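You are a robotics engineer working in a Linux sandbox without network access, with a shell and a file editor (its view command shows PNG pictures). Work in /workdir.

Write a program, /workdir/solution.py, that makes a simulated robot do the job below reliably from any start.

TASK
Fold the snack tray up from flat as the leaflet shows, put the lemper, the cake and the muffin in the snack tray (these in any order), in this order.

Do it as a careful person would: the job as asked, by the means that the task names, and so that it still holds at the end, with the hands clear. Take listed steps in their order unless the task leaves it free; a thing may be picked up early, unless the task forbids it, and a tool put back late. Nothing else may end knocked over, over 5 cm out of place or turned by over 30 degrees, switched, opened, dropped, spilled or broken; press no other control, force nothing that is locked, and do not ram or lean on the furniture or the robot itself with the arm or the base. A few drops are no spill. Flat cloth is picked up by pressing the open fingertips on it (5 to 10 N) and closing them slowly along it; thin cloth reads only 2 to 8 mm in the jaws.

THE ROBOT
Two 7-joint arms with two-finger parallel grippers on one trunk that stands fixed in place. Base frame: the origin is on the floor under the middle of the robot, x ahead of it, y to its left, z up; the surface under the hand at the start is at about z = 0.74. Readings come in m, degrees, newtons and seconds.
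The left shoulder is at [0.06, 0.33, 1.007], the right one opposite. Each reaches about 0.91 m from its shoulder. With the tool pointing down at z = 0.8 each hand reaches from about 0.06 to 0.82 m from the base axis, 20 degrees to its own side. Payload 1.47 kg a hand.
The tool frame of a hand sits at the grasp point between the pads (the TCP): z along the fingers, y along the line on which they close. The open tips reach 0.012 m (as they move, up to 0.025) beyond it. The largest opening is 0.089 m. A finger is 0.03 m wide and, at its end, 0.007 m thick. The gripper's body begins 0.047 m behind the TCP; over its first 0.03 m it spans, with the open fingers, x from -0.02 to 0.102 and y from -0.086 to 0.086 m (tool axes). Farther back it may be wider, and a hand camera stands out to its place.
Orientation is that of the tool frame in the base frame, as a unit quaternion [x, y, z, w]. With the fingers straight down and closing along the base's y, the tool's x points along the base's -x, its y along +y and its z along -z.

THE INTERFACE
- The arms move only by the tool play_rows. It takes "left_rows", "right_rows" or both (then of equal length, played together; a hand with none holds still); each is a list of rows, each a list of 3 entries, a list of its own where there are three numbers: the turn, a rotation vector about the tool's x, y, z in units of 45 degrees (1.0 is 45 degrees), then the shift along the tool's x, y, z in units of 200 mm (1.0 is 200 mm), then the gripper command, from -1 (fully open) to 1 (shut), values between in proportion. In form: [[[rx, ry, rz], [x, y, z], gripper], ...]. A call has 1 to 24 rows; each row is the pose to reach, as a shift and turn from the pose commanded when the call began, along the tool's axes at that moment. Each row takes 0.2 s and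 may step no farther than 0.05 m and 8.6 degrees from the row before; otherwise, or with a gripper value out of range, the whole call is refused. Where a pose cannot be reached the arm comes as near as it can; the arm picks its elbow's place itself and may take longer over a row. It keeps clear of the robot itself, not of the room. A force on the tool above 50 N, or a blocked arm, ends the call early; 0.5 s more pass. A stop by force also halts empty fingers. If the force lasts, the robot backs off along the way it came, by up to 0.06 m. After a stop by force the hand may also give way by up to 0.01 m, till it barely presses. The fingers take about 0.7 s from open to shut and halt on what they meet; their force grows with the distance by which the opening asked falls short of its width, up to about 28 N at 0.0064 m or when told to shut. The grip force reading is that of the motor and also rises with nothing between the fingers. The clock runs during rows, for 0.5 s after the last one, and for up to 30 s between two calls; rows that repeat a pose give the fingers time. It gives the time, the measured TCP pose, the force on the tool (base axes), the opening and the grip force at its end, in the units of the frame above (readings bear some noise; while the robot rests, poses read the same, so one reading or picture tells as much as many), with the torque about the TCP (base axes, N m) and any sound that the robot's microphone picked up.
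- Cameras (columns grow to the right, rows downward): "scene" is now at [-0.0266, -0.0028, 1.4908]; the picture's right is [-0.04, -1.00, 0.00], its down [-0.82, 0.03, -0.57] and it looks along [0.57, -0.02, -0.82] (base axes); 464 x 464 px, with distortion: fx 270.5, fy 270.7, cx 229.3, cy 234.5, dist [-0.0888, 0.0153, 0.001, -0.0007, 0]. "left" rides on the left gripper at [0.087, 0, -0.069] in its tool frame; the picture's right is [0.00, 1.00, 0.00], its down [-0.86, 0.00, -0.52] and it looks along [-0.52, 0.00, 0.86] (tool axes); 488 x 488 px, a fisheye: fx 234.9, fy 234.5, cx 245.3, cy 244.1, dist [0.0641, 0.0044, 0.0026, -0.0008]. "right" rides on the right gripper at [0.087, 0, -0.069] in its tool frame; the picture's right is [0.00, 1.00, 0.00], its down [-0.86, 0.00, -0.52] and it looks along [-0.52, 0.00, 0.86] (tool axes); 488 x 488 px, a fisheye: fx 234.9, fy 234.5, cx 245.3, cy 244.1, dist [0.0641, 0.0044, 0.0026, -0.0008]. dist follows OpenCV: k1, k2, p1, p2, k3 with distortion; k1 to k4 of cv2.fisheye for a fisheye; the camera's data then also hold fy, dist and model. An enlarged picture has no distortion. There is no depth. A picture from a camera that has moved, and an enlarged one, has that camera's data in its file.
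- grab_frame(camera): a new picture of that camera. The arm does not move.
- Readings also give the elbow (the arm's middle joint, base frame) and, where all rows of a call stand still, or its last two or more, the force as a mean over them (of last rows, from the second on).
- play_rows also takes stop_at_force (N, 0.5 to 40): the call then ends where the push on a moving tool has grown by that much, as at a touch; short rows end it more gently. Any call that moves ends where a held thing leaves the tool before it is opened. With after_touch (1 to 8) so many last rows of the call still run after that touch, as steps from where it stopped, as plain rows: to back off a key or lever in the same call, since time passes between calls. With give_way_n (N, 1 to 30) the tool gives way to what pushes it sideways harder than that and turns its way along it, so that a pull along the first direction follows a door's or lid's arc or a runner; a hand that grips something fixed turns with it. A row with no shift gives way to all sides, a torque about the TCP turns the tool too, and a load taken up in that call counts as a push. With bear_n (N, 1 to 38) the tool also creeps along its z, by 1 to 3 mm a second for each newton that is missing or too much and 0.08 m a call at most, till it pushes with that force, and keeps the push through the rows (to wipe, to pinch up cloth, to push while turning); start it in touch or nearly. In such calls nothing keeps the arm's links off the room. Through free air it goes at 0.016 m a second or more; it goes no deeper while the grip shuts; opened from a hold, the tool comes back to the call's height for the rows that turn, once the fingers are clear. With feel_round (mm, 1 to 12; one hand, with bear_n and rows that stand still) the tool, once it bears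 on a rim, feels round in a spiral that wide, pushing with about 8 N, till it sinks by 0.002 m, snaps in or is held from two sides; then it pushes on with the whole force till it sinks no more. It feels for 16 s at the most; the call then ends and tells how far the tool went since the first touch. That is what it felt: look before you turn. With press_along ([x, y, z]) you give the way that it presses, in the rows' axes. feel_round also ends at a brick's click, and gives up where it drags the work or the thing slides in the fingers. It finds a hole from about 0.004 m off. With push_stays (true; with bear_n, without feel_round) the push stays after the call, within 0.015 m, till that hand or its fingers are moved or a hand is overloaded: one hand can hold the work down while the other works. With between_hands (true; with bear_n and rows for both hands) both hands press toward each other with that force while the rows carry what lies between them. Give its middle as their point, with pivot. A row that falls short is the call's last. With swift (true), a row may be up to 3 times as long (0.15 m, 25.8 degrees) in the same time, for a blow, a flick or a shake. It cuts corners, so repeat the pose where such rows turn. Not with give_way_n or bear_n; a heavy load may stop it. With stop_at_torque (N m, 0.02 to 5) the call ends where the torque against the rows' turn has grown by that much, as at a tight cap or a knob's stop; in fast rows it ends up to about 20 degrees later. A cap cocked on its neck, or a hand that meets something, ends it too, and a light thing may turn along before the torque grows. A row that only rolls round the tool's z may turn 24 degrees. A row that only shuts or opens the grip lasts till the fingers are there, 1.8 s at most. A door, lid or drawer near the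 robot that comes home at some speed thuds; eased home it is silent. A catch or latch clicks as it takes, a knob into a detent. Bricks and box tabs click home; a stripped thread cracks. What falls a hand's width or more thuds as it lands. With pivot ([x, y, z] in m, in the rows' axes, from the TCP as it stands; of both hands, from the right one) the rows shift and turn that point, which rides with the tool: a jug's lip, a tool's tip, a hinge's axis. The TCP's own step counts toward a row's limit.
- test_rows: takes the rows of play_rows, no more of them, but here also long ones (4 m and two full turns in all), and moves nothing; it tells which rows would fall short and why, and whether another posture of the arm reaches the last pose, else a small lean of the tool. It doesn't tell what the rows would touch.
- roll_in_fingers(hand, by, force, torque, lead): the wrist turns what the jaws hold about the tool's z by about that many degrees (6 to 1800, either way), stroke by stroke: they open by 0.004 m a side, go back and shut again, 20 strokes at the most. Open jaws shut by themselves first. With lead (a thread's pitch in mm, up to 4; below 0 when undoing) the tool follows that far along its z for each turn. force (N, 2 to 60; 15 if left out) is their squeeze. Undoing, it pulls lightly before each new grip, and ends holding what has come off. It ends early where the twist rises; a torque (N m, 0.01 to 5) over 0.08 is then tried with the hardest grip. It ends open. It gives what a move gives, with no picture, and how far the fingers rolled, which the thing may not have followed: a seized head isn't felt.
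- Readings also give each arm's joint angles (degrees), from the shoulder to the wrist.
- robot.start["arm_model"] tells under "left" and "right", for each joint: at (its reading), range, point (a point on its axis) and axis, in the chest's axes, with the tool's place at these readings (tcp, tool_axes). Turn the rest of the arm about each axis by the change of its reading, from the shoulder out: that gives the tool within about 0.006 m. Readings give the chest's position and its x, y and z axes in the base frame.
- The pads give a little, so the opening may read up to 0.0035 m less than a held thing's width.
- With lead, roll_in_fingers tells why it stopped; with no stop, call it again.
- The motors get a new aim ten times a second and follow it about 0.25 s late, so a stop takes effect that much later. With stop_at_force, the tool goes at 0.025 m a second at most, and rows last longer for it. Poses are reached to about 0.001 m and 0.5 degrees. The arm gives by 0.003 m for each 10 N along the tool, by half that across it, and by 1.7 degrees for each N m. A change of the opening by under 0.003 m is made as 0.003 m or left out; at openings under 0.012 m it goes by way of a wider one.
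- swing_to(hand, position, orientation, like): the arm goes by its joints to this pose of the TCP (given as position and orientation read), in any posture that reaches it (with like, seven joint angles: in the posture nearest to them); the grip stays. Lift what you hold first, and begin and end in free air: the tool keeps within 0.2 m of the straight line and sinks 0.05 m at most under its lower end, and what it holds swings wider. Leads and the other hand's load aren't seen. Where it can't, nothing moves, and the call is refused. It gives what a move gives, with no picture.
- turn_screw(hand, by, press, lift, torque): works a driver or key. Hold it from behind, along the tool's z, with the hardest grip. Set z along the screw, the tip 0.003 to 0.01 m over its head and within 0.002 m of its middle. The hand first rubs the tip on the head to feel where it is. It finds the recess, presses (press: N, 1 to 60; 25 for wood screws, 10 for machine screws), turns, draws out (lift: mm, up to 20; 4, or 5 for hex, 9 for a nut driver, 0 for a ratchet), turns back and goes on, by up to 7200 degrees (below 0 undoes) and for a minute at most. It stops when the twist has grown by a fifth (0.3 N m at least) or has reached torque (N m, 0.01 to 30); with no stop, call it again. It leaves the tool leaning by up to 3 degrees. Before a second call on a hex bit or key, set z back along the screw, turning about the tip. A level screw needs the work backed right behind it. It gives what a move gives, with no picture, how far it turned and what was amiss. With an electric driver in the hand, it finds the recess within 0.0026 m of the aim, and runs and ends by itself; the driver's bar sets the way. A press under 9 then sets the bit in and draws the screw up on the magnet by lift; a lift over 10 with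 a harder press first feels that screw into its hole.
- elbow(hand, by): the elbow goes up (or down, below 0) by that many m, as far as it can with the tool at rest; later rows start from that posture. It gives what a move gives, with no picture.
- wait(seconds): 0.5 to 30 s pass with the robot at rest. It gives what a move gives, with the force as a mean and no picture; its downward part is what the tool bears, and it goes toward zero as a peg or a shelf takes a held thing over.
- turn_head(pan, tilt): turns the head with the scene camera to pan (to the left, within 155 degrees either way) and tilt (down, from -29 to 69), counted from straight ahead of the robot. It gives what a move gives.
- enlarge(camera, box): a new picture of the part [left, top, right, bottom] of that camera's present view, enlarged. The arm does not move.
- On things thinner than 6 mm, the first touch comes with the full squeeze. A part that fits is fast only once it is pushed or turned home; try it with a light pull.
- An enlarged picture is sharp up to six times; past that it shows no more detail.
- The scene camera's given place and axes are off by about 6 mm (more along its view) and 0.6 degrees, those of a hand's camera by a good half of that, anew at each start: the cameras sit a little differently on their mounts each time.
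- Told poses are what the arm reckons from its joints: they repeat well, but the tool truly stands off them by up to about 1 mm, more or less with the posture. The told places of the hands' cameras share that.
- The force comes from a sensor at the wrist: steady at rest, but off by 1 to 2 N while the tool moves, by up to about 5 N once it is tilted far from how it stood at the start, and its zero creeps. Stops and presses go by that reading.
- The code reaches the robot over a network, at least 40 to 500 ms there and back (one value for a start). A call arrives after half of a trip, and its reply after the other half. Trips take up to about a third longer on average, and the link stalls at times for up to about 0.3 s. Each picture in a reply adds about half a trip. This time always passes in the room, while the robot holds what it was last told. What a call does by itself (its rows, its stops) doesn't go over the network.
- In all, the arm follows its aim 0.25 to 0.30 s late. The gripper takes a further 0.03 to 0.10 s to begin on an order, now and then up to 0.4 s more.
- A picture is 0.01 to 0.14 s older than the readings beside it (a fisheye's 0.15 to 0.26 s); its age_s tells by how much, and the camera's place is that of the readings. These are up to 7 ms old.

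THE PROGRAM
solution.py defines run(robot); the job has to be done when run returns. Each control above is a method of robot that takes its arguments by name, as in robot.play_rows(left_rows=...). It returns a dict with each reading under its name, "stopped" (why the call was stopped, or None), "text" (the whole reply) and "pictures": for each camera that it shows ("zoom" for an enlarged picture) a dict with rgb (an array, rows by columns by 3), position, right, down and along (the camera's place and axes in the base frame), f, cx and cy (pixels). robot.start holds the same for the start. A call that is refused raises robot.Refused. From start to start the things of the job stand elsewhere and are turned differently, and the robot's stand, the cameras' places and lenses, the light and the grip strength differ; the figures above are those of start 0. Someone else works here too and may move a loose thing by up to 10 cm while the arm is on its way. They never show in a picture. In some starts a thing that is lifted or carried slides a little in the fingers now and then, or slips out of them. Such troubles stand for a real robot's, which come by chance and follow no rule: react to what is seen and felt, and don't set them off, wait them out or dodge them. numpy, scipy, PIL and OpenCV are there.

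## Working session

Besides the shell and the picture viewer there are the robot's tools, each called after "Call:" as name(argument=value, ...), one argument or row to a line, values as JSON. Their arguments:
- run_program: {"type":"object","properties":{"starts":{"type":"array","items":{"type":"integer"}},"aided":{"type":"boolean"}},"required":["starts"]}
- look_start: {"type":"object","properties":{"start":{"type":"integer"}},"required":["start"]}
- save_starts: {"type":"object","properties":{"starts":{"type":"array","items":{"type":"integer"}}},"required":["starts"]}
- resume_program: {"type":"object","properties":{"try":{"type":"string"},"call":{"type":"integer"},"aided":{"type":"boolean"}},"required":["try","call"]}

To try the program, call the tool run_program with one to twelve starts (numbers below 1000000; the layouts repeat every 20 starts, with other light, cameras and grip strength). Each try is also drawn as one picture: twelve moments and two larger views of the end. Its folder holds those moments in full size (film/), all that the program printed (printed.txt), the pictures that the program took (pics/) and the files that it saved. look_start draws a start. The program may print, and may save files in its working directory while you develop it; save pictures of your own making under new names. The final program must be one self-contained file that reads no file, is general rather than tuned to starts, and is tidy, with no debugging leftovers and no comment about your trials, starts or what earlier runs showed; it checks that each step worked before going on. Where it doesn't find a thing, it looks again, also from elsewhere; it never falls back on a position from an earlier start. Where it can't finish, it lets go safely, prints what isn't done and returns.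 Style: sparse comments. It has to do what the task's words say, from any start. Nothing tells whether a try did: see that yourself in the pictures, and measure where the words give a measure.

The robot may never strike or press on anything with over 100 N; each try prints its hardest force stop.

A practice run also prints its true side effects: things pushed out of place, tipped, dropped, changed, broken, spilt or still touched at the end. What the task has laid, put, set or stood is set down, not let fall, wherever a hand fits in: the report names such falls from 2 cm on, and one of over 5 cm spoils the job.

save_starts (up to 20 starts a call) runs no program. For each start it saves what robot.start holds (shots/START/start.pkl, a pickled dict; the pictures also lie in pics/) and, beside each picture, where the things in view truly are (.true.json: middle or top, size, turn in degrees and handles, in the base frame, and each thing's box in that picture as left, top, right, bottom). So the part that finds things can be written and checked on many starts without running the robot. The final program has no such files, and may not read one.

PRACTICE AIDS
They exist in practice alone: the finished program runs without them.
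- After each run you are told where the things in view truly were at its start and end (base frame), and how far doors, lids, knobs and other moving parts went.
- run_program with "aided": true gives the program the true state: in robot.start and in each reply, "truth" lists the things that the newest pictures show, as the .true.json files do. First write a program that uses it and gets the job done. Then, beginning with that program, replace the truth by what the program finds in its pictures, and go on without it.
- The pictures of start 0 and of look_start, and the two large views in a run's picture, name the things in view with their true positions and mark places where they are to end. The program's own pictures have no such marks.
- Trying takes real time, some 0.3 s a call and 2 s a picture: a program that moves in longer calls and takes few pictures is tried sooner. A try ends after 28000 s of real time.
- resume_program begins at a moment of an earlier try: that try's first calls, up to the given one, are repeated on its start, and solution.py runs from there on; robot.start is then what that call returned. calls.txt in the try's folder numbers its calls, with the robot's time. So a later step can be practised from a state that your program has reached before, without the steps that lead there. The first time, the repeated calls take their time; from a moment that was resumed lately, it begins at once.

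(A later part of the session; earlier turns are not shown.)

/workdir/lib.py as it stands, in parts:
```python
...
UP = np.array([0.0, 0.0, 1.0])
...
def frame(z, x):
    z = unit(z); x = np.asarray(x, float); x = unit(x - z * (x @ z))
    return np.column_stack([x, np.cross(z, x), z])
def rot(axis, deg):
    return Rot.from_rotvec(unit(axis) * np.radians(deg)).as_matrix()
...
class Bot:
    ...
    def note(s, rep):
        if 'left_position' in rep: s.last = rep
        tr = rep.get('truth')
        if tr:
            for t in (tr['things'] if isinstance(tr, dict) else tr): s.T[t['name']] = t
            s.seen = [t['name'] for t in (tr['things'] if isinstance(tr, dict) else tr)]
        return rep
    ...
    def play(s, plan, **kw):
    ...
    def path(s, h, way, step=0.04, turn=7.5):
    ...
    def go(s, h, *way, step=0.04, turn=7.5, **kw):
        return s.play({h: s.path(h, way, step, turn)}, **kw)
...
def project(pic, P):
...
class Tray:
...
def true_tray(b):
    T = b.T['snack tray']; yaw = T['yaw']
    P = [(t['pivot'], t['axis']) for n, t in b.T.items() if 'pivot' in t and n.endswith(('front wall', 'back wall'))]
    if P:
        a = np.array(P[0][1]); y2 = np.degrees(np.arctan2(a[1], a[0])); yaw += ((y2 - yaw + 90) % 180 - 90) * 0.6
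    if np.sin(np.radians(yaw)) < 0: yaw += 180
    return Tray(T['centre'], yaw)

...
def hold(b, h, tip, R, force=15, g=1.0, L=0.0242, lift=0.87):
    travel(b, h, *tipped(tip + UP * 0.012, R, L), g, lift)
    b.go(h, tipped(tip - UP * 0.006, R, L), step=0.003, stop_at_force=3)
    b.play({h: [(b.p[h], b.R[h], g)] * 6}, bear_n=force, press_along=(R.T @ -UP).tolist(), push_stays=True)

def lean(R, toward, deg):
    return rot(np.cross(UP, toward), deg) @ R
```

Call:
run_program(
  starts=[18],
  aided=true,
)

```text
start 18: the program ran to its end; ended at 146 s after 29 calls; force stops 0; side effects: st box back is still touched; picture: runs/012_start18/film.png
truly, at the start (base frame, m): snack tray middle [0.427, 0.116, 0.741], turned 94.0 degrees; lemper middle [0.517, -0.145, 0.766], turned -60.0 degrees; snack tray inside top [0.423, 0.115, 0.743], turned 94.0 degrees; cake middle [0.558, -0.211, 0.765], turned -145.0 degrees; muffin middle [0.599, -0.276, 0.767], turned -148.0 degrees; snack tray front wall middle [0.507, 0.121, 0.741], turned to -0.0 degrees (shut 90.0, open 0.0); snack tray back wall middle [0.347, 0.11, 0.741], turned to -0.0 degrees (shut 90.0, open 0.0); snack tray right outer wall middle [0.418, 0.238, 0.741], turned to 0.0 degrees (shut 90.0, open 0.0); snack tray right front ear middle [0.498, 0.24, 0.741], turned to 0.0 degrees (shut 90.0, open 0.0); snack tray right wall top middle [0.416, 0.265, 0.741], turned to -0.0 degrees (shut 90.0, open 0.0); snack tray right back ear middle [0.339, 0.229, 0.741], turned to -0.0 degrees (shut 90.0, open 0.0); snack tray left outer wall middle [0.436, -0.007, 0.741], turned to 0.0 degrees (shut 90.0, open 0.0); snack tray left front ear middle [0.514, 0.002, 0.741], turned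 to -0.0 degrees (shut 90.0, open 0.0); snack tray right inner wall middle [0.414, 0.292, 0.741], turned to -0.0 degrees (shut 90.0, open 0.0); snack tray left back ear middle [0.356, -0.009, 0.741], turned to 0.0 degrees (shut 90.0, open 0.0); snack tray left wall top middle [0.438, -0.034, 0.741], turned to -0.0 degrees (shut 90.0, open 0.0)
truly, at the end (base frame, m): snack tray middle [0.429, 0.115, 0.742], turned 93.0 degrees; lemper middle [0.517, -0.145, 0.766], turned -60.0 degrees; snack tray inside top [0.425, 0.115, 0.743], turned 93.0 degrees; cake middle [0.558, -0.211, 0.765], turned -145.0 degrees; muffin middle [0.599, -0.276, 0.767], turned -148.0 degrees; snack tray left back ear middle [0.356, 0.005, 0.764], turned to 64.8 degrees (shut 90.0, open 0.0); snack tray back wall middle [0.348, 0.11, 0.741], turned to -0.0 degrees (shut 90.0, open 0.0); snack tray left wall top middle [0.438, -0.035, 0.742], turned to -0.0 degrees (shut 90.0, open 0.0); snack tray left outer wall middle [0.436, -0.007, 0.742], turned to 0.0 degrees (shut 90.0, open 0.0); snack tray right back ear middle [0.343, 0.229, 0.742], turned to 0.1 degrees (shut 90.0, open 0.0); snack tray left inner wall middle [0.44, -0.062, 0.742], turned to -0.0 degrees (shut 90.0, open 0.0); snack tray right outer wall middle [0.422, 0.237, 0.742], turned to 0.0 degrees (shut 90.0, open 0.0); snack tray right wall top middle [0.42, 0.264, 0.742], turned to -0.0 degrees (shut 90.0, open 0.0); snack tray front wall middle [0.509, 0.12, 0.742], turned to -0.0 degrees (shut 90.0, open 0.0); snack tray left front ear middle [0.515, 0.0, 0.742], turned to -0.0 degrees (shut 90.0, open 0.0); snack tray right inner wall middle [0.418, 0.291, 0.742], turned to -0.0 degrees (shut 90.0, open 0.0)
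truly, parts that move: snack tray front wall turns from 90 (shut) to 0 (open) degrees: -0 at the start, -0 to -0 on the way, -0 at the end; snack tray back wall turns from 90 (shut) to 0 (open) degrees: -0 at the start, -0 to -0 on the way, -0 at the end; snack tray right outer wall turns from 90 (shut) to 0 (open) degrees: 0 at the start, 0 to 0 on the way, 0 at the end; snack tray right front ear turns from 90 (shut) to 0 (open) degrees: 0 at the start, 0 to 0 on the way, 0 at the end; snack tray right wall top turns from 90 (shut) to 0 (open) degrees: -0 at the start, -0 to -0 on the way, -0 at the end; snack tray right back ear turns from 90 (shut) to 0 (open) degrees: -0 at the start, -0 to 0.1 on the way, 0.1 at the end; snack tray left outer wall turns from 90 (shut) to 0 (open) degrees: 0 at the start, 0 to 0 on the way, 0 at the end; snack tray left front ear turns from 90 (shut) to 0 (open) degrees: -0 at the start, -0 to -0 on the way, -0 at the end
hold t=12.8 l p=[0.3535 0.1365 0.7701] err=[0. 0. 0.] aerr=0.0 F=[-7.2, 0.4, 20.2] w=0.0 stop=None
[146.7   1. ] F=[5.2 2.4] M=-0.128 ear=-0.0 w=0.0413 [0.428, 0.116, 0.742] H=[-6.4, 0.5, 19.5] [0.3538, 0.1366, 0.7701]
[146.4   3.4] F=[5.8 0.1] M=0.006 ear=2.9 w=0.0416 [0.428, 0.116, 0.742] H=[-6.4, 0.5, 19.7] [0.3539, 0.1366, 0.7701]
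[146.    7.3] F=[5.3 0. ] M=0.031 ear=7.0 w=0.0413 [0.428, 0.116, 0.742] H=[-6.3, 0.5, 19.6] [0.3539, 0.1366, 0.7701]
[144.9  13.2] F=[4.8 0.3] M=0.041 ear=13.5 w=0.0413 [0.428, 0.116, 0.742] H=[-6.3, 0.7, 19.8] [0.354, 0.1367, 0.7701]
[142.6  19.7] F=[5.3 0.9] M=0.053 ear=21.1 w=0.0413 [0.428, 0.116, 0.742] H=[-6.1, 0.8, 19.6] [0.354, 0.1367, 0.7701]
[138.1  28.6] F=[4.1 1.3] M=0.055 ear=31.9 w=0.0413 [0.428, 0.116, 0.742] H=[-6.0, 0.7, 19.3] [0.354, 0.1367, 0.7701]
[132.8  35.8] F=[4.5 2.9] M=0.044 ear=41.9 w=0.0413 [0.428, 0.116, 0.742] H=[-6.1, 0.9, 19.6] [0.3541, 0.1369, 0.7703]
[123.8  44.1] F=[3.5 3.8] M=0.038 ear=55.0 w=0.0413 [0.428, 0.116, 0.742] H=[-5.9, 0.9, 19.5] [0.3541, 0.1369, 0.7703]
[113.3  49.9] F=[2.2 3.3] M=0.046 ear=68.4 w=0.0409 [0.428, 0.116, 0.742] H=[-5.8, 0.8, 19.5] [0.3541, 0.1369, 0.7703]
released [170.  12.] F=[0.2 0.2] M=-0.013 ear=17.6 w=0.0403 [0.428, 0.116, 0.742] H=[-5.6, 0.6, 19.5] [0.3542, 0.1369, 0.7703]
[170.  12.] F=[0.3 0.3] M=-0.020 ear=18.5 w=0.0403 [0.428, 0.116, 0.742] H=[-5.3, 0.6, 19.1] [0.3544, 0.1369, 0.7703]
[94.5 25. ] F=[ 0.9 -0.4] M=0.021 ear=93.3 w=0.0403 [0.428, 0.116, 0.742] H=[-5.0, 1.9, 19.4] [0.3545, 0.1368, 0.7703] released 45.0 45.0
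[80. 25.] F=[0.9 0.9] M=0.035 ear=128.1 w=0.0403 [0.428, 0.115, 0.742] H=[-4.7, 2.1, 19.0] [0.3547, 0.137, 0.7699] released 63.6 63.6
[65. 20.] F=[0.1 1.1] M=0.034 ear=156.5 w=0.0403 [0.428, 0.115, 0.742] H=[-4.2, 1.8, 19.0] [0.3549, 0.1369, 0.7699] released 64.9 64.8
64.8
64.8
```

```bash
cd /workdir; sed -n 12,20p runs/012_start18/calls.txt | cut -c1-80; cat > e.py <<'EOF'
np.set_printoptions(suppress=True, precision=4, linewidth=200)
def run(robot):
    b = Bot(robot); T = true_tray(b); o=-T.u; h='right'
    F=frame(-UP,-T.v); s=np.sign(F[:,1]@o)
    off=np.array([0,-s*0.005,0.0242])
    def at(a,z,ln=30):
        R=lean(F,o,ln); return (T(-a,0.078,z) - R@off, R, 1.0)
    bw=lambda: b.T['snack tray left back ear']['now']
    print('peak',bw())
    b.go(h,(b.p[h]+UP*0.04,),step=0.005); print('released',bw())
    b.note(robot.wait(seconds=10)); print(bw())
    b.go(h,at(0.17,0.09),at(0.17,0.015))
    for a,z in ((0.0975,0.025),(0.088,0.025),(0.078,0.025),(0.067,0.02)):
        b.go(h, at(0.13,0.015), at(a,z), step=0.005); A=bw(); f=b.last[h+'_force']
        b.go(h, at(0.14,0.015), step=0.01); r0=bw()
        b.note(robot.wait(seconds=5)); print('peak',A,f,'released',r0,bw())
    for k in range(2):
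        b.note(robot.wait(seconds=30)); print(bw())
EOF
cat lib.py e.py > solution.py
```

```text
12 31.1 s play_rows
13 32.8 s play_rows
14 34.6 s play_rows
15 36.4 s play_rows
16 38.2 s play_rows
17 41.2 s play_rows
18 51.7 s wait
19 55.1 s play_rows
20 56.7 s play_rows
```

Call:
resume_program(
  try="012_start18",
  call=15,
  aided=true,
)

```text
start 18: the program ran to its end; ended at 155 s after 17 calls; force stops 0; side effects: st box back is still touched; picture: runs/013_start18/film.png
truly, at the start (base frame, m): snack tray middle [0.427, 0.116, 0.741], turned 94.0 degrees; lemper middle [0.517, -0.145, 0.766], turned -60.0 degrees; snack tray inside top [0.423, 0.115, 0.743], turned 94.0 degrees; cake middle [0.558, -0.211, 0.765], turned -145.0 degrees; muffin middle [0.599, -0.276, 0.767], turned -148.0 degrees; snack tray front wall middle [0.507, 0.121, 0.741], turned to -0.0 degrees (shut 90.0, open 0.0); snack tray back wall middle [0.347, 0.11, 0.741], turned to -0.0 degrees (shut 90.0, open 0.0); snack tray right outer wall middle [0.418, 0.238, 0.741], turned to 0.0 degrees (shut 90.0, open 0.0); snack tray right front ear middle [0.498, 0.24, 0.741], turned to 0.0 degrees (shut 90.0, open 0.0); snack tray right wall top middle [0.416, 0.265, 0.741], turned to -0.0 degrees (shut 90.0, open 0.0); snack tray right back ear middle [0.339, 0.229, 0.741], turned to -0.0 degrees (shut 90.0, open 0.0); snack tray left outer wall middle [0.436, -0.007, 0.741], turned to 0.0 degrees (shut 90.0, open 0.0); snack tray left front ear middle [0.514, 0.002, 0.741], turned to -0.0 degrees (shut 90.0, open 0.0); snack tray right inner wall middle [0.414, 0.292, 0.741], turned to -0.0 degrees (shut 90.0, open 0.0); snack tray left back ear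 middle [0.356, -0.009, 0.741], turned to 0.0 degrees (shut 90.0, open 0.0); snack tray left wall top middle [0.438, -0.034, 0.741], turned to -0.0 degrees (shut 90.0, open 0.0)
truly, at the end (base frame, m): snack tray middle [0.432, 0.151, 0.742], turned 96.0 degrees; lemper middle [0.517, -0.145, 0.766], turned -60.0 degrees; snack tray inside top [0.428, 0.151, 0.743], turned 96.0 degrees; cake middle [0.558, -0.211, 0.765], turned -145.0 degrees; muffin middle [0.599, -0.276, 0.767], turned -148.0 degrees; snack tray back wall middle [0.352, 0.142, 0.741], turned to -0.0 degrees (shut 90.0, open 0.0); snack tray left back ear middle [0.366, 0.031, 0.759], turned to 45.2 degrees (shut 90.0, open 0.0); snack tray left inner wall middle [0.452, -0.024, 0.742], turned to -0.0 degrees (shut 90.0, open 0.0); snack tray left wall top middle [0.449, 0.002, 0.742], turned to -0.0 degrees (shut 90.0, open 0.0); snack tray left outer wall middle [0.446, 0.03, 0.742], turned to 0.2 degrees (shut 90.0, open 0.0); snack tray right back ear middle [0.34, 0.261, 0.742], turned to 0.2 degrees (shut 90.0, open 0.0); snack tray right outer wall middle [0.419, 0.273, 0.742], turned to 0.0 degrees (shut 90.0, open 0.0); snack tray front wall middle [0.512, 0.16, 0.742], turned to -0.0 degrees (shut 90.0, open 0.0); snack tray right wall top middle [0.416, 0.3, 0.742], turned to -0.0 degrees (shut 90.0, open 0.0); snack tray left front ear middle [0.524, 0.041, 0.742], turned to 0.0 degrees (shut 90.0, open 0.0); snack tray right inner wall middle [0.413, 0.327, 0.742], turned to 0.0 degrees (shut 90.0, open 0.0)
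truly, parts that move: snack tray front wall turns from 90 (shut) to 0 (open) degrees: -0 at the start, -0 to -0 on the way, -0 at the end; snack tray back wall turns from 90 (shut) to 0 (open) degrees: -0 at the start, -0 to -0 on the way, -0 at the end; snack tray right outer wall turns from 90 (shut) to 0 (open) degrees: 0 at the start, 0 to 0 on the way, 0 at the end; snack tray right front ear turns from 90 (shut) to 0 (open) degrees: 0 at the start, 0 to 0 on the way, 0 at the end; snack tray right wall top turns from 90 (shut) to 0 (open) degrees: -0 at the start, -0 to -0 on the way, -0 at the end; snack tray right back ear turns from 90 (shut) to 0 (open) degrees: -0 at the start, -0 to 0.2 on the way, 0.2 at the end; snack tray left outer wall turns from 90 (shut) to 0 (open) degrees: 0 at the start, 0 to 0.3 on the way, 0.2 at the end; snack tray left front ear turns from 90 (shut) to 0 (open) degrees: -0 at the start, -0 to -0 on the way, 0 at the end
peak 55.0
released 23.9
23.9
peak 50.7 [-2.4, -22.7, 27.2] released 25.0 25.0
peak 53.5 [-4.4, -24.3, 31.5] released 25.7 25.7
peak 65.3 [-6.9, -20.3, 37.8] released 30.0 30.0
peak 92.7 [-0.5, -0.7, 0.2] released 45.2 45.2
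45.2
45.2
```

```bash
cd /workdir; cat > e.py <<'EOF'
np.set_printoptions(suppress=True, precision=4, linewidth=200)
def run(robot):
    b = Bot(robot); T = true_tray(b); h='left'
    st=lambda tag: print(tag, b.last[h+'_position'], b.last[h+'_force'], b.last[h+'_moment'], b.last[h+'_gripper_width'], b.T['snack tray']['centre'], b.T['snack tray']['yaw'], b.last['stopped'])
    def bear(rows,N): return b.play({h:rows}, bear_n=N, press_along=(b.R[h].T@-UP).tolist(), push_stays=True)
    R=frame(-UP,-T.u)
    hold(b,h,T(0,0,0.003),R,20); st('hold')
    for d in ([-0.004,0,0],[-0.004,0,0],[-0.01,0,0],[0.004,0,0],[0.004,0,0],[0.015,0,0],[0,0.015,0]):
        bear(b.path(h,[(b.p[h]+d,)],step=0.002),20); st(f'drag {d}')
    b.go(h,(b.p[h]+UP*0.03,))
    hold(b,h,T(0.0,0.17,0.0),R,10,lift=0.8); st('table')
    for d in ([0,0.02,0],[0,-0.02,0]):
        bear(b.path(h,[(b.p[h]+d,)],step=0.002),10); st(f'drag {d}')
    b.go(h,(b.p[h]+UP*0.03,))
    T=true_tray(b); R=frame(-UP,-T.v)
    hold(b,h,T(0,0,0.003),R,10,g=-1.0,L=0.012); st('open')
    for a in (20,-20):
        bear(b.path(h,[(None,rot(UP,a)@b.R[h])],turn=3),10); st(f'turn {a}')
    bear(b.path(h,[(b.p[h]+[-0.05,0.02,0],)],step=0.005),10); st(f'drag')
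    b.go(h,(b.p[h]+UP*0.03,)); st('up')
EOF
cat lib.py e.py > solution.py
```

```text
(no output)
```

Call:
run_program(
  starts=[18],
  aided=true,
)

```text
start 18: the program ran to its end; ended at 45 s after 24 calls; force stops 0; side effects: none; picture: runs/014_start18/film.png
truly, at the start (base frame, m): snack tray middle [0.427, 0.116, 0.741], turned 94.0 degrees; lemper middle [0.517, -0.145, 0.766], turned -60.0 degrees; snack tray inside top [0.423, 0.115, 0.743], turned 94.0 degrees; cake middle [0.558, -0.211, 0.765], turned -145.0 degrees; muffin middle [0.599, -0.276, 0.767], turned -148.0 degrees; snack tray front wall middle [0.507, 0.121, 0.741], turned to -0.0 degrees (shut 90.0, open 0.0); snack tray back wall middle [0.347, 0.11, 0.741], turned to -0.0 degrees (shut 90.0, open 0.0); snack tray right outer wall middle [0.418, 0.238, 0.741], turned to 0.0 degrees (shut 90.0, open 0.0); snack tray right front ear middle [0.498, 0.24, 0.741], turned to 0.0 degrees (shut 90.0, open 0.0); snack tray right wall top middle [0.416, 0.265, 0.741], turned to -0.0 degrees (shut 90.0, open 0.0); snack tray right back ear middle [0.339, 0.229, 0.741], turned to -0.0 degrees (shut 90.0, open 0.0); snack tray left outer wall middle [0.436, -0.007, 0.741], turned to 0.0 degrees (shut 90.0, open 0.0); snack tray left front ear middle [0.514, 0.002, 0.741], turned to -0.0 degrees (shut 90.0, open 0.0); snack tray right inner wall middle [0.414, 0.292, 0.741], turned to -0.0 degrees (shut 90.0, open 0.0); snack tray left back ear middle [0.356, -0.009, 0.741], turned to 0.0 degrees (shut 90.0, open 0.0); snack tray left wall top middle [0.438, -0.034, 0.741], turned to -0.0 degrees (shut 90.0, open 0.0)
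truly, at the end (base frame, m): snack tray middle [0.384, 0.14, 0.741], turned 94.0 degrees; lemper middle [0.517, -0.145, 0.766], turned -60.0 degrees; snack tray inside top [0.38, 0.14, 0.743], turned 94.0 degrees; cake middle [0.558, -0.211, 0.765], turned -145.0 degrees; muffin middle [0.599, -0.276, 0.767], turned -148.0 degrees; snack tray back wall middle [0.304, 0.135, 0.742], turned to 0.1 degrees (shut 90.0, open 0.0); snack tray front wall middle [0.464, 0.146, 0.742], turned to 0.0 degrees (shut 90.0, open 0.0); snack tray right outer wall middle [0.376, 0.262, 0.742], turned to 0.0 degrees (shut 90.0, open 0.0); snack tray left outer wall middle [0.392, 0.018, 0.742], turned to 0.0 degrees (shut 90.0, open 0.0); snack tray right back ear middle [0.297, 0.254, 0.742], turned to 0.0 degrees (shut 90.0, open 0.0); snack tray right front ear middle [0.455, 0.265, 0.742], turned to 0.0 degrees (shut 90.0, open 0.0); snack tray left back ear middle [0.313, 0.016, 0.742], turned to 0.0 degrees (shut 90.0, open 0.0); snack tray left front ear middle [0.471, 0.026, 0.742], turned to 0.0 degrees (shut 90.0, open 0.0); snack tray right wall top middle [0.374, 0.29, 0.742], turned to -0.0 degrees (shut 90.0, open 0.0); snack tray left wall top middle [0.394, -0.009, 0.742], turned to -0.0 degrees (shut 90.0, open 0.0); snack tray right inner wall middle [0.372, 0.316, 0.742], turned to -0.0 degrees (shut 90.0, open 0.0)
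truly, parts that move: snack tray front wall turns from 90 (shut) to 0 (open) degrees: -0 at the start, -0 to -0 on the way, 0 at the end; snack tray back wall turns from 90 (shut) to 0 (open) degrees: -0 at the start, -0 to 0.1 on the way, 0.1 at the end; snack tray right outer wall turns from 90 (shut) to 0 (open) degrees: 0 at the start, 0 to 0 on the way, 0 at the end; snack tray right front ear turns from 90 (shut) to 0 (open) degrees: 0 at the start, 0 to 0 on the way, 0 at the end; snack tray right wall top turns from 90 (shut) to 0 (open) degrees: -0 at the start, -0 to -0 on the way, -0 at the end; snack tray right back ear turns from 90 (shut) to 0 (open) degrees: -0 at the start, -0 to -0 on the way, 0 at the end; snack tray left outer wall turns from 90 (shut) to 0 (open) degrees: 0 at the start, 0 to 0 on the way, 0 at the end; snack tray left front ear turns from 90 (shut) to 0 (open) degrees: -0 at the start, -0 to -0 on the way, 0 at the end
hold [0.4278, 0.1155, 0.7673] [-5.5, 4.5, 18.2] [0.04, 0.09, -0.02] 0.0 [0.428, 0.115, 0.741] 94.0 None
drag [-0.004, 0, 0] [0.4276, 0.1155, 0.7673] [0.3, 4.6, 17.1] [0.07, -0.04, -0.11] 0.0 [0.428, 0.115, 0.741] 94.0 None
drag [-0.004, 0, 0] [0.4274, 0.1156, 0.7673] [3.7, 5.1, 18.9] [0.12, -0.12, -0.12] 0.0 [0.428, 0.115, 0.741] 94.0 None
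drag [-0.01, 0, 0] [0.4189, 0.1142, 0.7675] [6.8, 2.5, 18.1] [0.1, -0.13, -0.01] 0.0 [0.421, 0.113, 0.741] 94.0 None
drag [0.004, 0, 0] [0.4191, 0.1142, 0.7674] [-0.7, 2.8, 24.4] [0.13, 0.05, 0.08] 0.0 [0.421, 0.113, 0.741] 94.0 None
drag [0.004, 0, 0] [0.4194, 0.1141, 0.7674] [-6.0, 2.6, 23.7] [0.06, 0.18, 0.15] 0.0 [0.421, 0.113, 0.741] 94.0 None
drag [0.015, 0, 0] [0.4325, 0.1133, 0.7673] [-8.5, 0.3, 19.3] [0.0, 0.14, 0.0] 0.0 [0.431, 0.113, 0.741] 94.0 None
drag [0, 0.015, 0] [0.4362, 0.1225, 0.7675] [-2.6, -7.7, 19.4] [-0.05, 0.04, 0.02] 0.0 [0.435, 0.12, 0.741] 94.0 None
table [0.2532, 0.1118, 0.7648] [-2.7, 3.4, 9.4] [-0.07, -0.02, -0.02] 0.0 [0.434, 0.123, 0.741] 94.0 None
drag [0, 0.02, 0] [0.2565, 0.1266, 0.7646] [-0.2, -5.3, 9.1] [-0.17, -0.02, -0.01] 0.0 [0.434, 0.123, 0.741] 94.0 None
drag [0, -0.02, 0] [0.2544, 0.1129, 0.765] [0.2, 5.5, 8.9] [-0.02, -0.07, 0.02] 0.0 [0.434, 0.123, 0.741] 94.0 None
open [0.4335, 0.1213, 0.7554] [-3.1, 1.9, 10.1] [0.06, 0.06, 0.02] 0.0892 [0.434, 0.123, 0.741] 94.0 None
turn 20 [0.4353, 0.121, 0.7547] [0.9, 0.7, 8.4] [0.05, 0.02, -0.22] 0.0896 [0.433, 0.122, 0.741] 94.0 None
turn -20 [0.4353, 0.12, 0.7533] [-0.4, -1.1, 8.8] [-0.05, 0.0, 0.21] 0.0906 [0.433, 0.122, 0.741] 94.0 None
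drag [0.3878, 0.1397, 0.7527] [3.5, -1.0, 8.4] [-0.07, 0.02, 0.06] 0.0914 [0.386, 0.139, 0.741] 94.0 None
up [0.3832, 0.1423, 0.7763] [-0.2, 0.2, 0.2] [-0.02, -0.02, 0.0] 0.0886 [0.384, 0.14, 0.741] 94.0 stopped in row 1 (left hand): the held thing left the tool; the commanded pose is now the measured one
```

```bash
cd /workdir; cat > tools.py <<'EOF'
exec(open('/workdir/lib.py').read())
import json, cv2, glob, pickle
from PIL import Image
np.set_printoptions(suppress=True, precision=4, linewidth=200)
def load(f):
    d=json.load(open(f.replace('.png','.json')))
    d={k:(np.array(v) if isinstance(v,list) else v) for k,v in d.items()}
    d['rgb']=np.array(Image.open(f).convert('RGB')); return d
def rect(pic,T,ur,vr,z,res):
    U,V=np.meshgrid(np.arange(ur[0],ur[1],res*np.sign(ur[1]-ur[0])),np.arange(vr[0],vr[1],res*np.sign(vr[1]-vr[0])))
    P=T.c+U[...,None]*T.u+V[...,None]*T.v+UP*z
    q=project(pic,P).astype(np.float32)
    return cv2.remap(pic['rgb'],q[...,0],q[...,1],cv2.INTER_CUBIC)
EOF
cat > t.py <<'EOF'
exec(open('tools.py').read())
T=Tray([0.4547,0.2987],90.7)
pic=load('runs/003_start14/pics/003_zoom.png')
res=0.0002
im=rect(pic,T,(0,-0.22),(-0.115,0.115),0.003,res)
for k in range(0,23):
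    x=int(k*0.01/res); cv2.line(im,(x,0),(x,12),(255,0,0),1); cv2.putText(im,str(k*10),(x+2,24),0,0.4,(255,0,0))
    cv2.line(im,(x,570),(x,580),(255,0,0),1)
for k in range(-11,12):
    y=int((k*0.01+0.115)/res); cv2.line(im,(0,y),(12,y),(255,0,0),1); cv2.putText(im,str(k*10),(14,y+4),0,0.4,(255,0,0))
Image.fromarray(im).save('v/a.png')
EOF
python3 t.py
```

```text
(no output)
```

View /workdir/v/a.png

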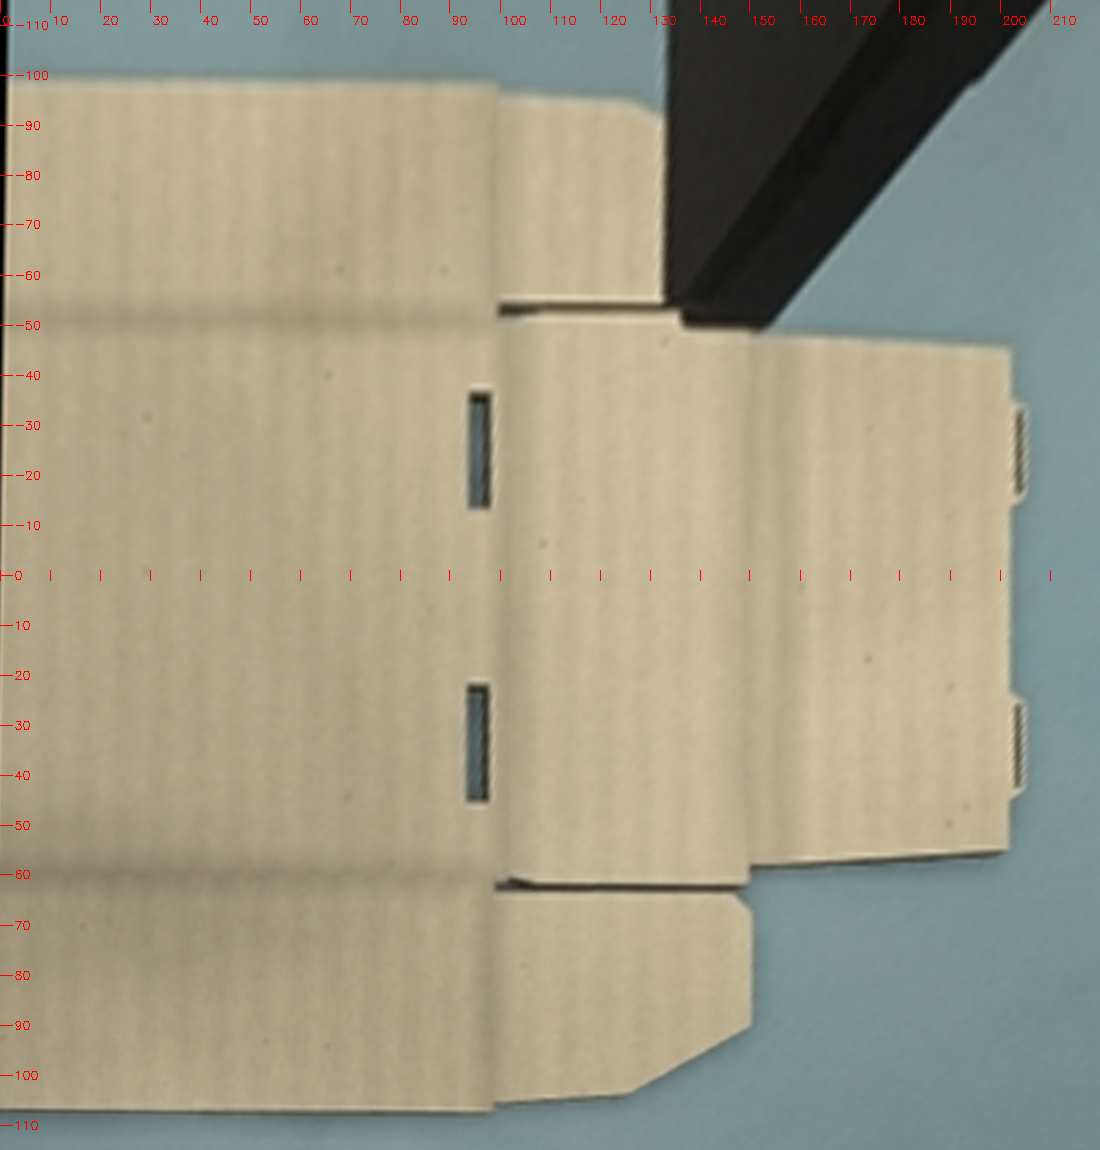

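```bash
cd /workdir && ls && cat lib.py && cat e.py
```

```text
e.py
lib.py
mont.py
pics
runs
shots
solution.py
start0
t.py
tools.py
v
import time
import numpy as np
from scipy.spatial.transform import Rotation as Rot

UP = np.array([0.0, 0.0, 1.0])
def unit(v):
    v = np.asarray(v, float); return v / np.linalg.norm(v)
def frame(z, x):
    z = unit(z); x = np.asarray(x, float); x = unit(x - z * (x @ z))
    return np.column_stack([x, np.cross(z, x), z])
def rot(axis, deg):
    return Rot.from_rotvec(unit(axis) * np.radians(deg)).as_matrix()
def hdir(deg):
    a = np.radians(deg); return np.array([np.cos(a), np.sin(a), 0.0])
def gcmd(w):
    return float(np.clip(1 - 2 * w / 0.089, -1, 1))

class Bot:
    def __init__(s, robot):
        s.r = robot; s.last = robot.start; s.p = {}; s.R = {}; s.g = {}; s.T = {}
        for h in ('left', 'right'):
            s.sync(h); w = s.last[h + '_gripper_width']
            s.g[h] = 1.0 if w < 0.003 else (-1.0 if w > 0.087 else gcmd(w))
        s.note(robot.start)
    def note(s, rep):
        if 'left_position' in rep: s.last = rep
        tr = rep.get('truth')
        if tr:
            for t in (tr['things'] if isinstance(tr, dict) else tr): s.T[t['name']] = t
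            s.seen = [t['name'] for t in (tr['things'] if isinstance(tr, dict) else tr)]
        return rep
    def pose(s, h):
        return np.array(s.last[h + '_position']), Rot.from_quat(s.last[h + '_orientation']).as_matrix()
    def sync(s, h):
        s.p[h], s.R[h] = s.pose(h)
    def rows(s, h, poses):
        p0, R0 = s.p[h], s.R[h]
        return [[(Rot.from_matrix(R0.T @ R).as_rotvec(degrees=True) / 45).tolist(), (R0.T @ (p - p0) / 0.2).tolist(), float(g)] for p, R, g in poses]
    def play(s, plan, **kw):
        n = max(len(v) for v in plan.values())
        plan = {h: v + [v[-1]] * (n - len(v)) for h, v in plan.items()}
        for i in range(0, n, 24):
            part = {h: v[i:i + 24] for h, v in plan.items()}
            rep = s.note(s.r.play_rows(**{h + '_rows': s.rows(h, v) for h, v in part.items()}, **kw))
            for h, v in part.items():
                s.p[h], s.R[h], s.g[h] = v[-1]
                if rep['stopped'] or kw.get('bear_n') or kw.get('give_way_n'): s.sync(h)
            if rep['stopped']: break
        return rep
    def path(s, h, way, step=0.04, turn=7.5):
        out = []; p0, R0, g0 = s.p[h], s.R[h], s.g[h]
        for w in way:
            p, R, g = (list(w) + [None, None])[:3]
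            p = p0 if p is None else np.asarray(p, float); R = R0 if R is None else R; g = g0 if g is None else g
            rv = Rot.from_matrix(R0.T @ R).as_rotvec()
            n = max(1, int(np.ceil(max(np.linalg.norm(p - p0) / step, np.degrees(np.linalg.norm(rv)) / turn) - 1e-6)))
            out += [(p0 + (p - p0) * k / n, R0 @ Rot.from_rotvec(rv * k / n).as_matrix(), g) for k in range(1, n + 1)]
            p0, R0, g0 = p, R, g
        return out
    def go(s, h, *way, step=0.04, turn=7.5, **kw):
        return s.play({h: s.path(h, way, step, turn)}, **kw)
    def show(s, tag, *hands):
        r = s.last
        for h in hands or ('left', 'right'):
            p, R = s.pose(h)
            print(f"{tag} t={r['time_s']} {h[0]} p={np.round(p,4)} err={np.round((p-s.p[h])*1000,1)} aerr={np.degrees(Rot.from_matrix(R.T@s.R[h]).magnitude()):.1f} F={r[h+'_force']} w={r[h+'_gripper_width']} stop={r['stopped']}")
    def zoom(s, cam, p, half, pic=None):
        pic = pic or s.r.grab_frame(camera=cam)['pictures'][cam]
        c = project(pic, np.asarray(p)[None])[0]
        d = np.linalg.norm(np.asarray(p) - pic['position']); k = half / d * pic['f']
        n = pic['rgb'].shape[0]
        c = np.clip(c, k, n - k)
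        return s.note(s.r.enlarge(camera=cam, box=[int(c[0] - k), int(c[1] - k), int(c[0] + k), int(c[1] + k)]))

def project(pic, P):
    d = np.asarray(P, float) - pic['position']
    x, y, z = d @ pic['right'], d @ pic['down'], d @ pic['along']
    model = pic.get('model')
    if model == 'fisheye':
        r = np.hypot(x, y) + 1e-12; t = np.arctan2(r, z); k = pic['dist']
        m = t * (1 + k[0] * t**2 + k[1] * t**4 + k[2] * t**6 + k[3] * t**8) / r
        a, b = x * m, y * m
    else:
        a, b = x / z, y / z
        if model:
            k1, k2, p1, p2, k3 = pic['dist']; r2 = a * a + b * b
            m = 1 + k1 * r2 + k2 * r2**2 + k3 * r2**3
            a, b = a * m + 2 * p1 * a * b + p2 * (r2 + 2 * a * a), b * m + p1 * (r2 + 2 * b * b) + 2 * p2 * a * b
    return np.stack([pic['cx'] + pic['f'] * a, pic['cy'] + pic.get('fy', pic['f']) * b], -1)

def tipz(w):
    return -0.0301 + np.sqrt(0.055**2 - (0.491 * w - 0.0083)**2)

class Tray:
    def __init__(s, c, yaw):
        s.c = np.array([c[0], c[1], 0.74]); s.u = hdir(yaw); s.v = hdir(yaw + 90)
    def __call__(s, u, v, z):
        return s.c + s.u * u + s.v * v + UP * z
    def d(s, u, v, z=0):
        return s.u * u + s.v * v + UP * z

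def true_tray(b):
    T = b.T['snack tray']; yaw = T['yaw']
    P = [(t['pivot'], t['axis']) for n, t in b.T.items() if 'pivot' in t and n.endswith(('front wall', 'back wall'))]
    if P:
        a = np.array(P[0][1]); y2 = np.degrees(np.arctan2(a[1], a[0])); yaw += ((y2 - yaw + 90) % 180 - 90) * 0.6
    if np.sin(np.radians(yaw)) < 0: yaw += 180
    return Tray(T['centre'], yaw)

def angles(b, tag=''):
    T = b.T['snack tray']
    print(tag, f"t={b.last['time_s']}", T['centre'], T['yaw'], T['tilt'], ' '.join(''.join(w[0] for w in n.split()[2:]) + f"={t['now']:.0f}" for n, t in sorted(b.T.items()) if 'now' in t and n in b.seen))

def tipped(p, R, L=0.0242):
    return (np.asarray(p) - R[:, 2] * L, R)

class Kin:
    def __init__(s, start, h):
        m = start['arm_model'][h]; c = np.array(start['chest position']); A = np.array(start['chest axes']).T
        s.at = np.array(m['at']); s.lim = np.array(m['range'])
        s.pt = np.array(m['point']) @ A.T + c; s.ax = np.array([unit(A @ a) for a in m['axis']])
        s.tcp = A @ m['tcp'] + c; s.R0 = Rot.from_matrix(A @ np.array(m['tool_axes']).T).as_matrix()
    def fk(s, q):
        Rs = Rot.from_rotvec(s.ax * np.radians(np.asarray(q) - s.at)[:, None]).as_matrix()
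        R, t = np.eye(3), np.zeros(3); P, A = [], []
        for Ri, pt, ax in zip(Rs, s.pt, s.ax):
            P.append(R @ pt + t); A.append(R @ ax)
            t = R @ (pt - Ri @ pt) + t; R = R @ Ri
        return R @ s.tcp + t, R @ s.R0, np.array(P), np.array(A)
    def ik(s, p, R, q, pull=0.3, n=60):
        q = np.array(q, float)
        for i in range(n):
            pp, RR, P, A = s.fk(q)
            e = np.r_[p - pp, 0.3 * Rot.from_matrix(R @ RR.T).as_rotvec()]
            J = np.vstack([np.cross(A, pp - P).T, 0.3 * A.T])
            Ji = J.T @ np.linalg.inv(J @ J.T + 1e-4 * np.eye(6))
            want = np.zeros(7); want[2] = -np.radians(q[2]); want[4] = -0.3 * np.radians(q[4])
            dq = Ji @ e + (np.eye(7) - Ji @ J) @ want * (pull if i < n - 10 else 0)
            dq *= min(1, 0.3 / (np.abs(dq).max() + 1e-9))
            q += np.degrees(dq)
            q[:6] = np.clip(q[:6], s.lim[:6, 0], s.lim[:6, 1]); q[6] = (q[6] + 180) % 360 - 180
        return q, np.linalg.norm(e)
    def posture(s, p, R):
        sh = s.pt[0]; q = np.array([0, 10, 0, 120, 0, 60, 0.0])
        pp = s.fk(q)[0]
        q[0] = s.ax[0][2] * np.degrees(np.arctan2(*(p - sh)[1::-1]) - np.arctan2(*(pp - sh)[1::-1]))
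        return s.ik(p, R, q)

def travel(b, h, p, R, g=None, lift=None):
    K = Kin(b.r.start, h); q0 = np.array(b.last[h + '_joint angles']); q1, e = K.posture(np.asarray(p), R)
    if e > 0.002: print('travel: unreachable', h, np.round(p, 3), round(e, 3))
    p0 = b.p[h]; n = int(max(np.abs(q1 - q0).max() / 6, np.linalg.norm(p - p0) / 0.04)) + 1
    way = []
    if lift is not None and p0[2] < lift: p0 = np.r_[p0[:2], lift]; way.append((p0, None))
    p1 = np.r_[p[:2], max(p[2], lift or 0)]
    for k in range(1, n):
        way.append((p0 + (p1 - p0) * k / n, K.fk(q0 + (q1 - q0) * k / n)[1], g))
    way += [(p1, R, g)] + ([(p, R, g)] if p1[2] > p[2] else [])
    rep = b.go(h, *way, turn=8.4, step=0.048)
    dq = np.abs(np.array(rep[h + '_joint angles']) - q1).max()
    if dq > 25: print('posture', h, rep[h + '_joint angles'], np.round(q1))
    return rep

def hold(b, h, tip, R, force=15, g=1.0, L=0.0242, lift=0.87):
    travel(b, h, *tipped(tip + UP * 0.012, R, L), g, lift)
    b.go(h, tipped(tip - UP * 0.006, R, L), step=0.003, stop_at_force=3)
    b.play({h: [(b.p[h], b.R[h], g)] * 6}, bear_n=force, press_along=(R.T @ -UP).tolist(), push_stays=True)

def lean(R, toward, deg):
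    return rot(np.cross(UP, toward), deg) @ R
np.set_printoptions(suppress=True, precision=4, linewidth=200)
def run(robot):
    b = Bot(robot); T = true_tray(b); h='left'
    st=lambda tag: print(tag, b.last[h+'_position'], b.last[h+'_force'], b.last[h+'_moment'], b.last[h+'_gripper_width'], b.T['snack tray']['centre'], b.T['snack tray']['yaw'], b.last['stopped'])
    def bear(rows,N): return b.play({h:rows}, bear_n=N, press_along=(b.R[h].T@-UP).tolist(), push_stays=True)
    R=frame(-UP,-T.u)
    hold(b,h,T(0,0,0.003),R,20); st('hold')
    for d in ([-0.004,0,0],[-0.004,0,0],[-0.01,0,0],[0.004,0,0],[0.004,0,0],[0.015,0,0],[0,0.015,0]):
        bear(b.path(h,[(b.p[h]+d,)],step=0.002),20); st(f'drag {d}')
    b.go(h,(b.p[h]+UP*0.03,))
    hold(b,h,T(0.0,0.17,0.0),R,10,lift=0.8); st('table')
    for d in ([0,0.02,0],[0,-0.02,0]):
        bear(b.path(h,[(b.p[h]+d,)],step=0.002),10); st(f'drag {d}')
    b.go(h,(b.p[h]+UP*0.03,))
    T=true_tray(b); R=frame(-UP,-T.v)
    hold(b,h,T(0,0,0.003),R,10,g=-1.0,L=0.012); st('open')
    for a in (20,-20):
        bear(b.path(h,[(None,rot(UP,a)@b.R[h])],turn=3),10); st(f'turn {a}')
    bear(b.path(h,[(b.p[h]+[-0.05,0.02,0],)],step=0.005),10); st(f'drag')
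    b.go(h,(b.p[h]+UP*0.03,)); st('up')
```

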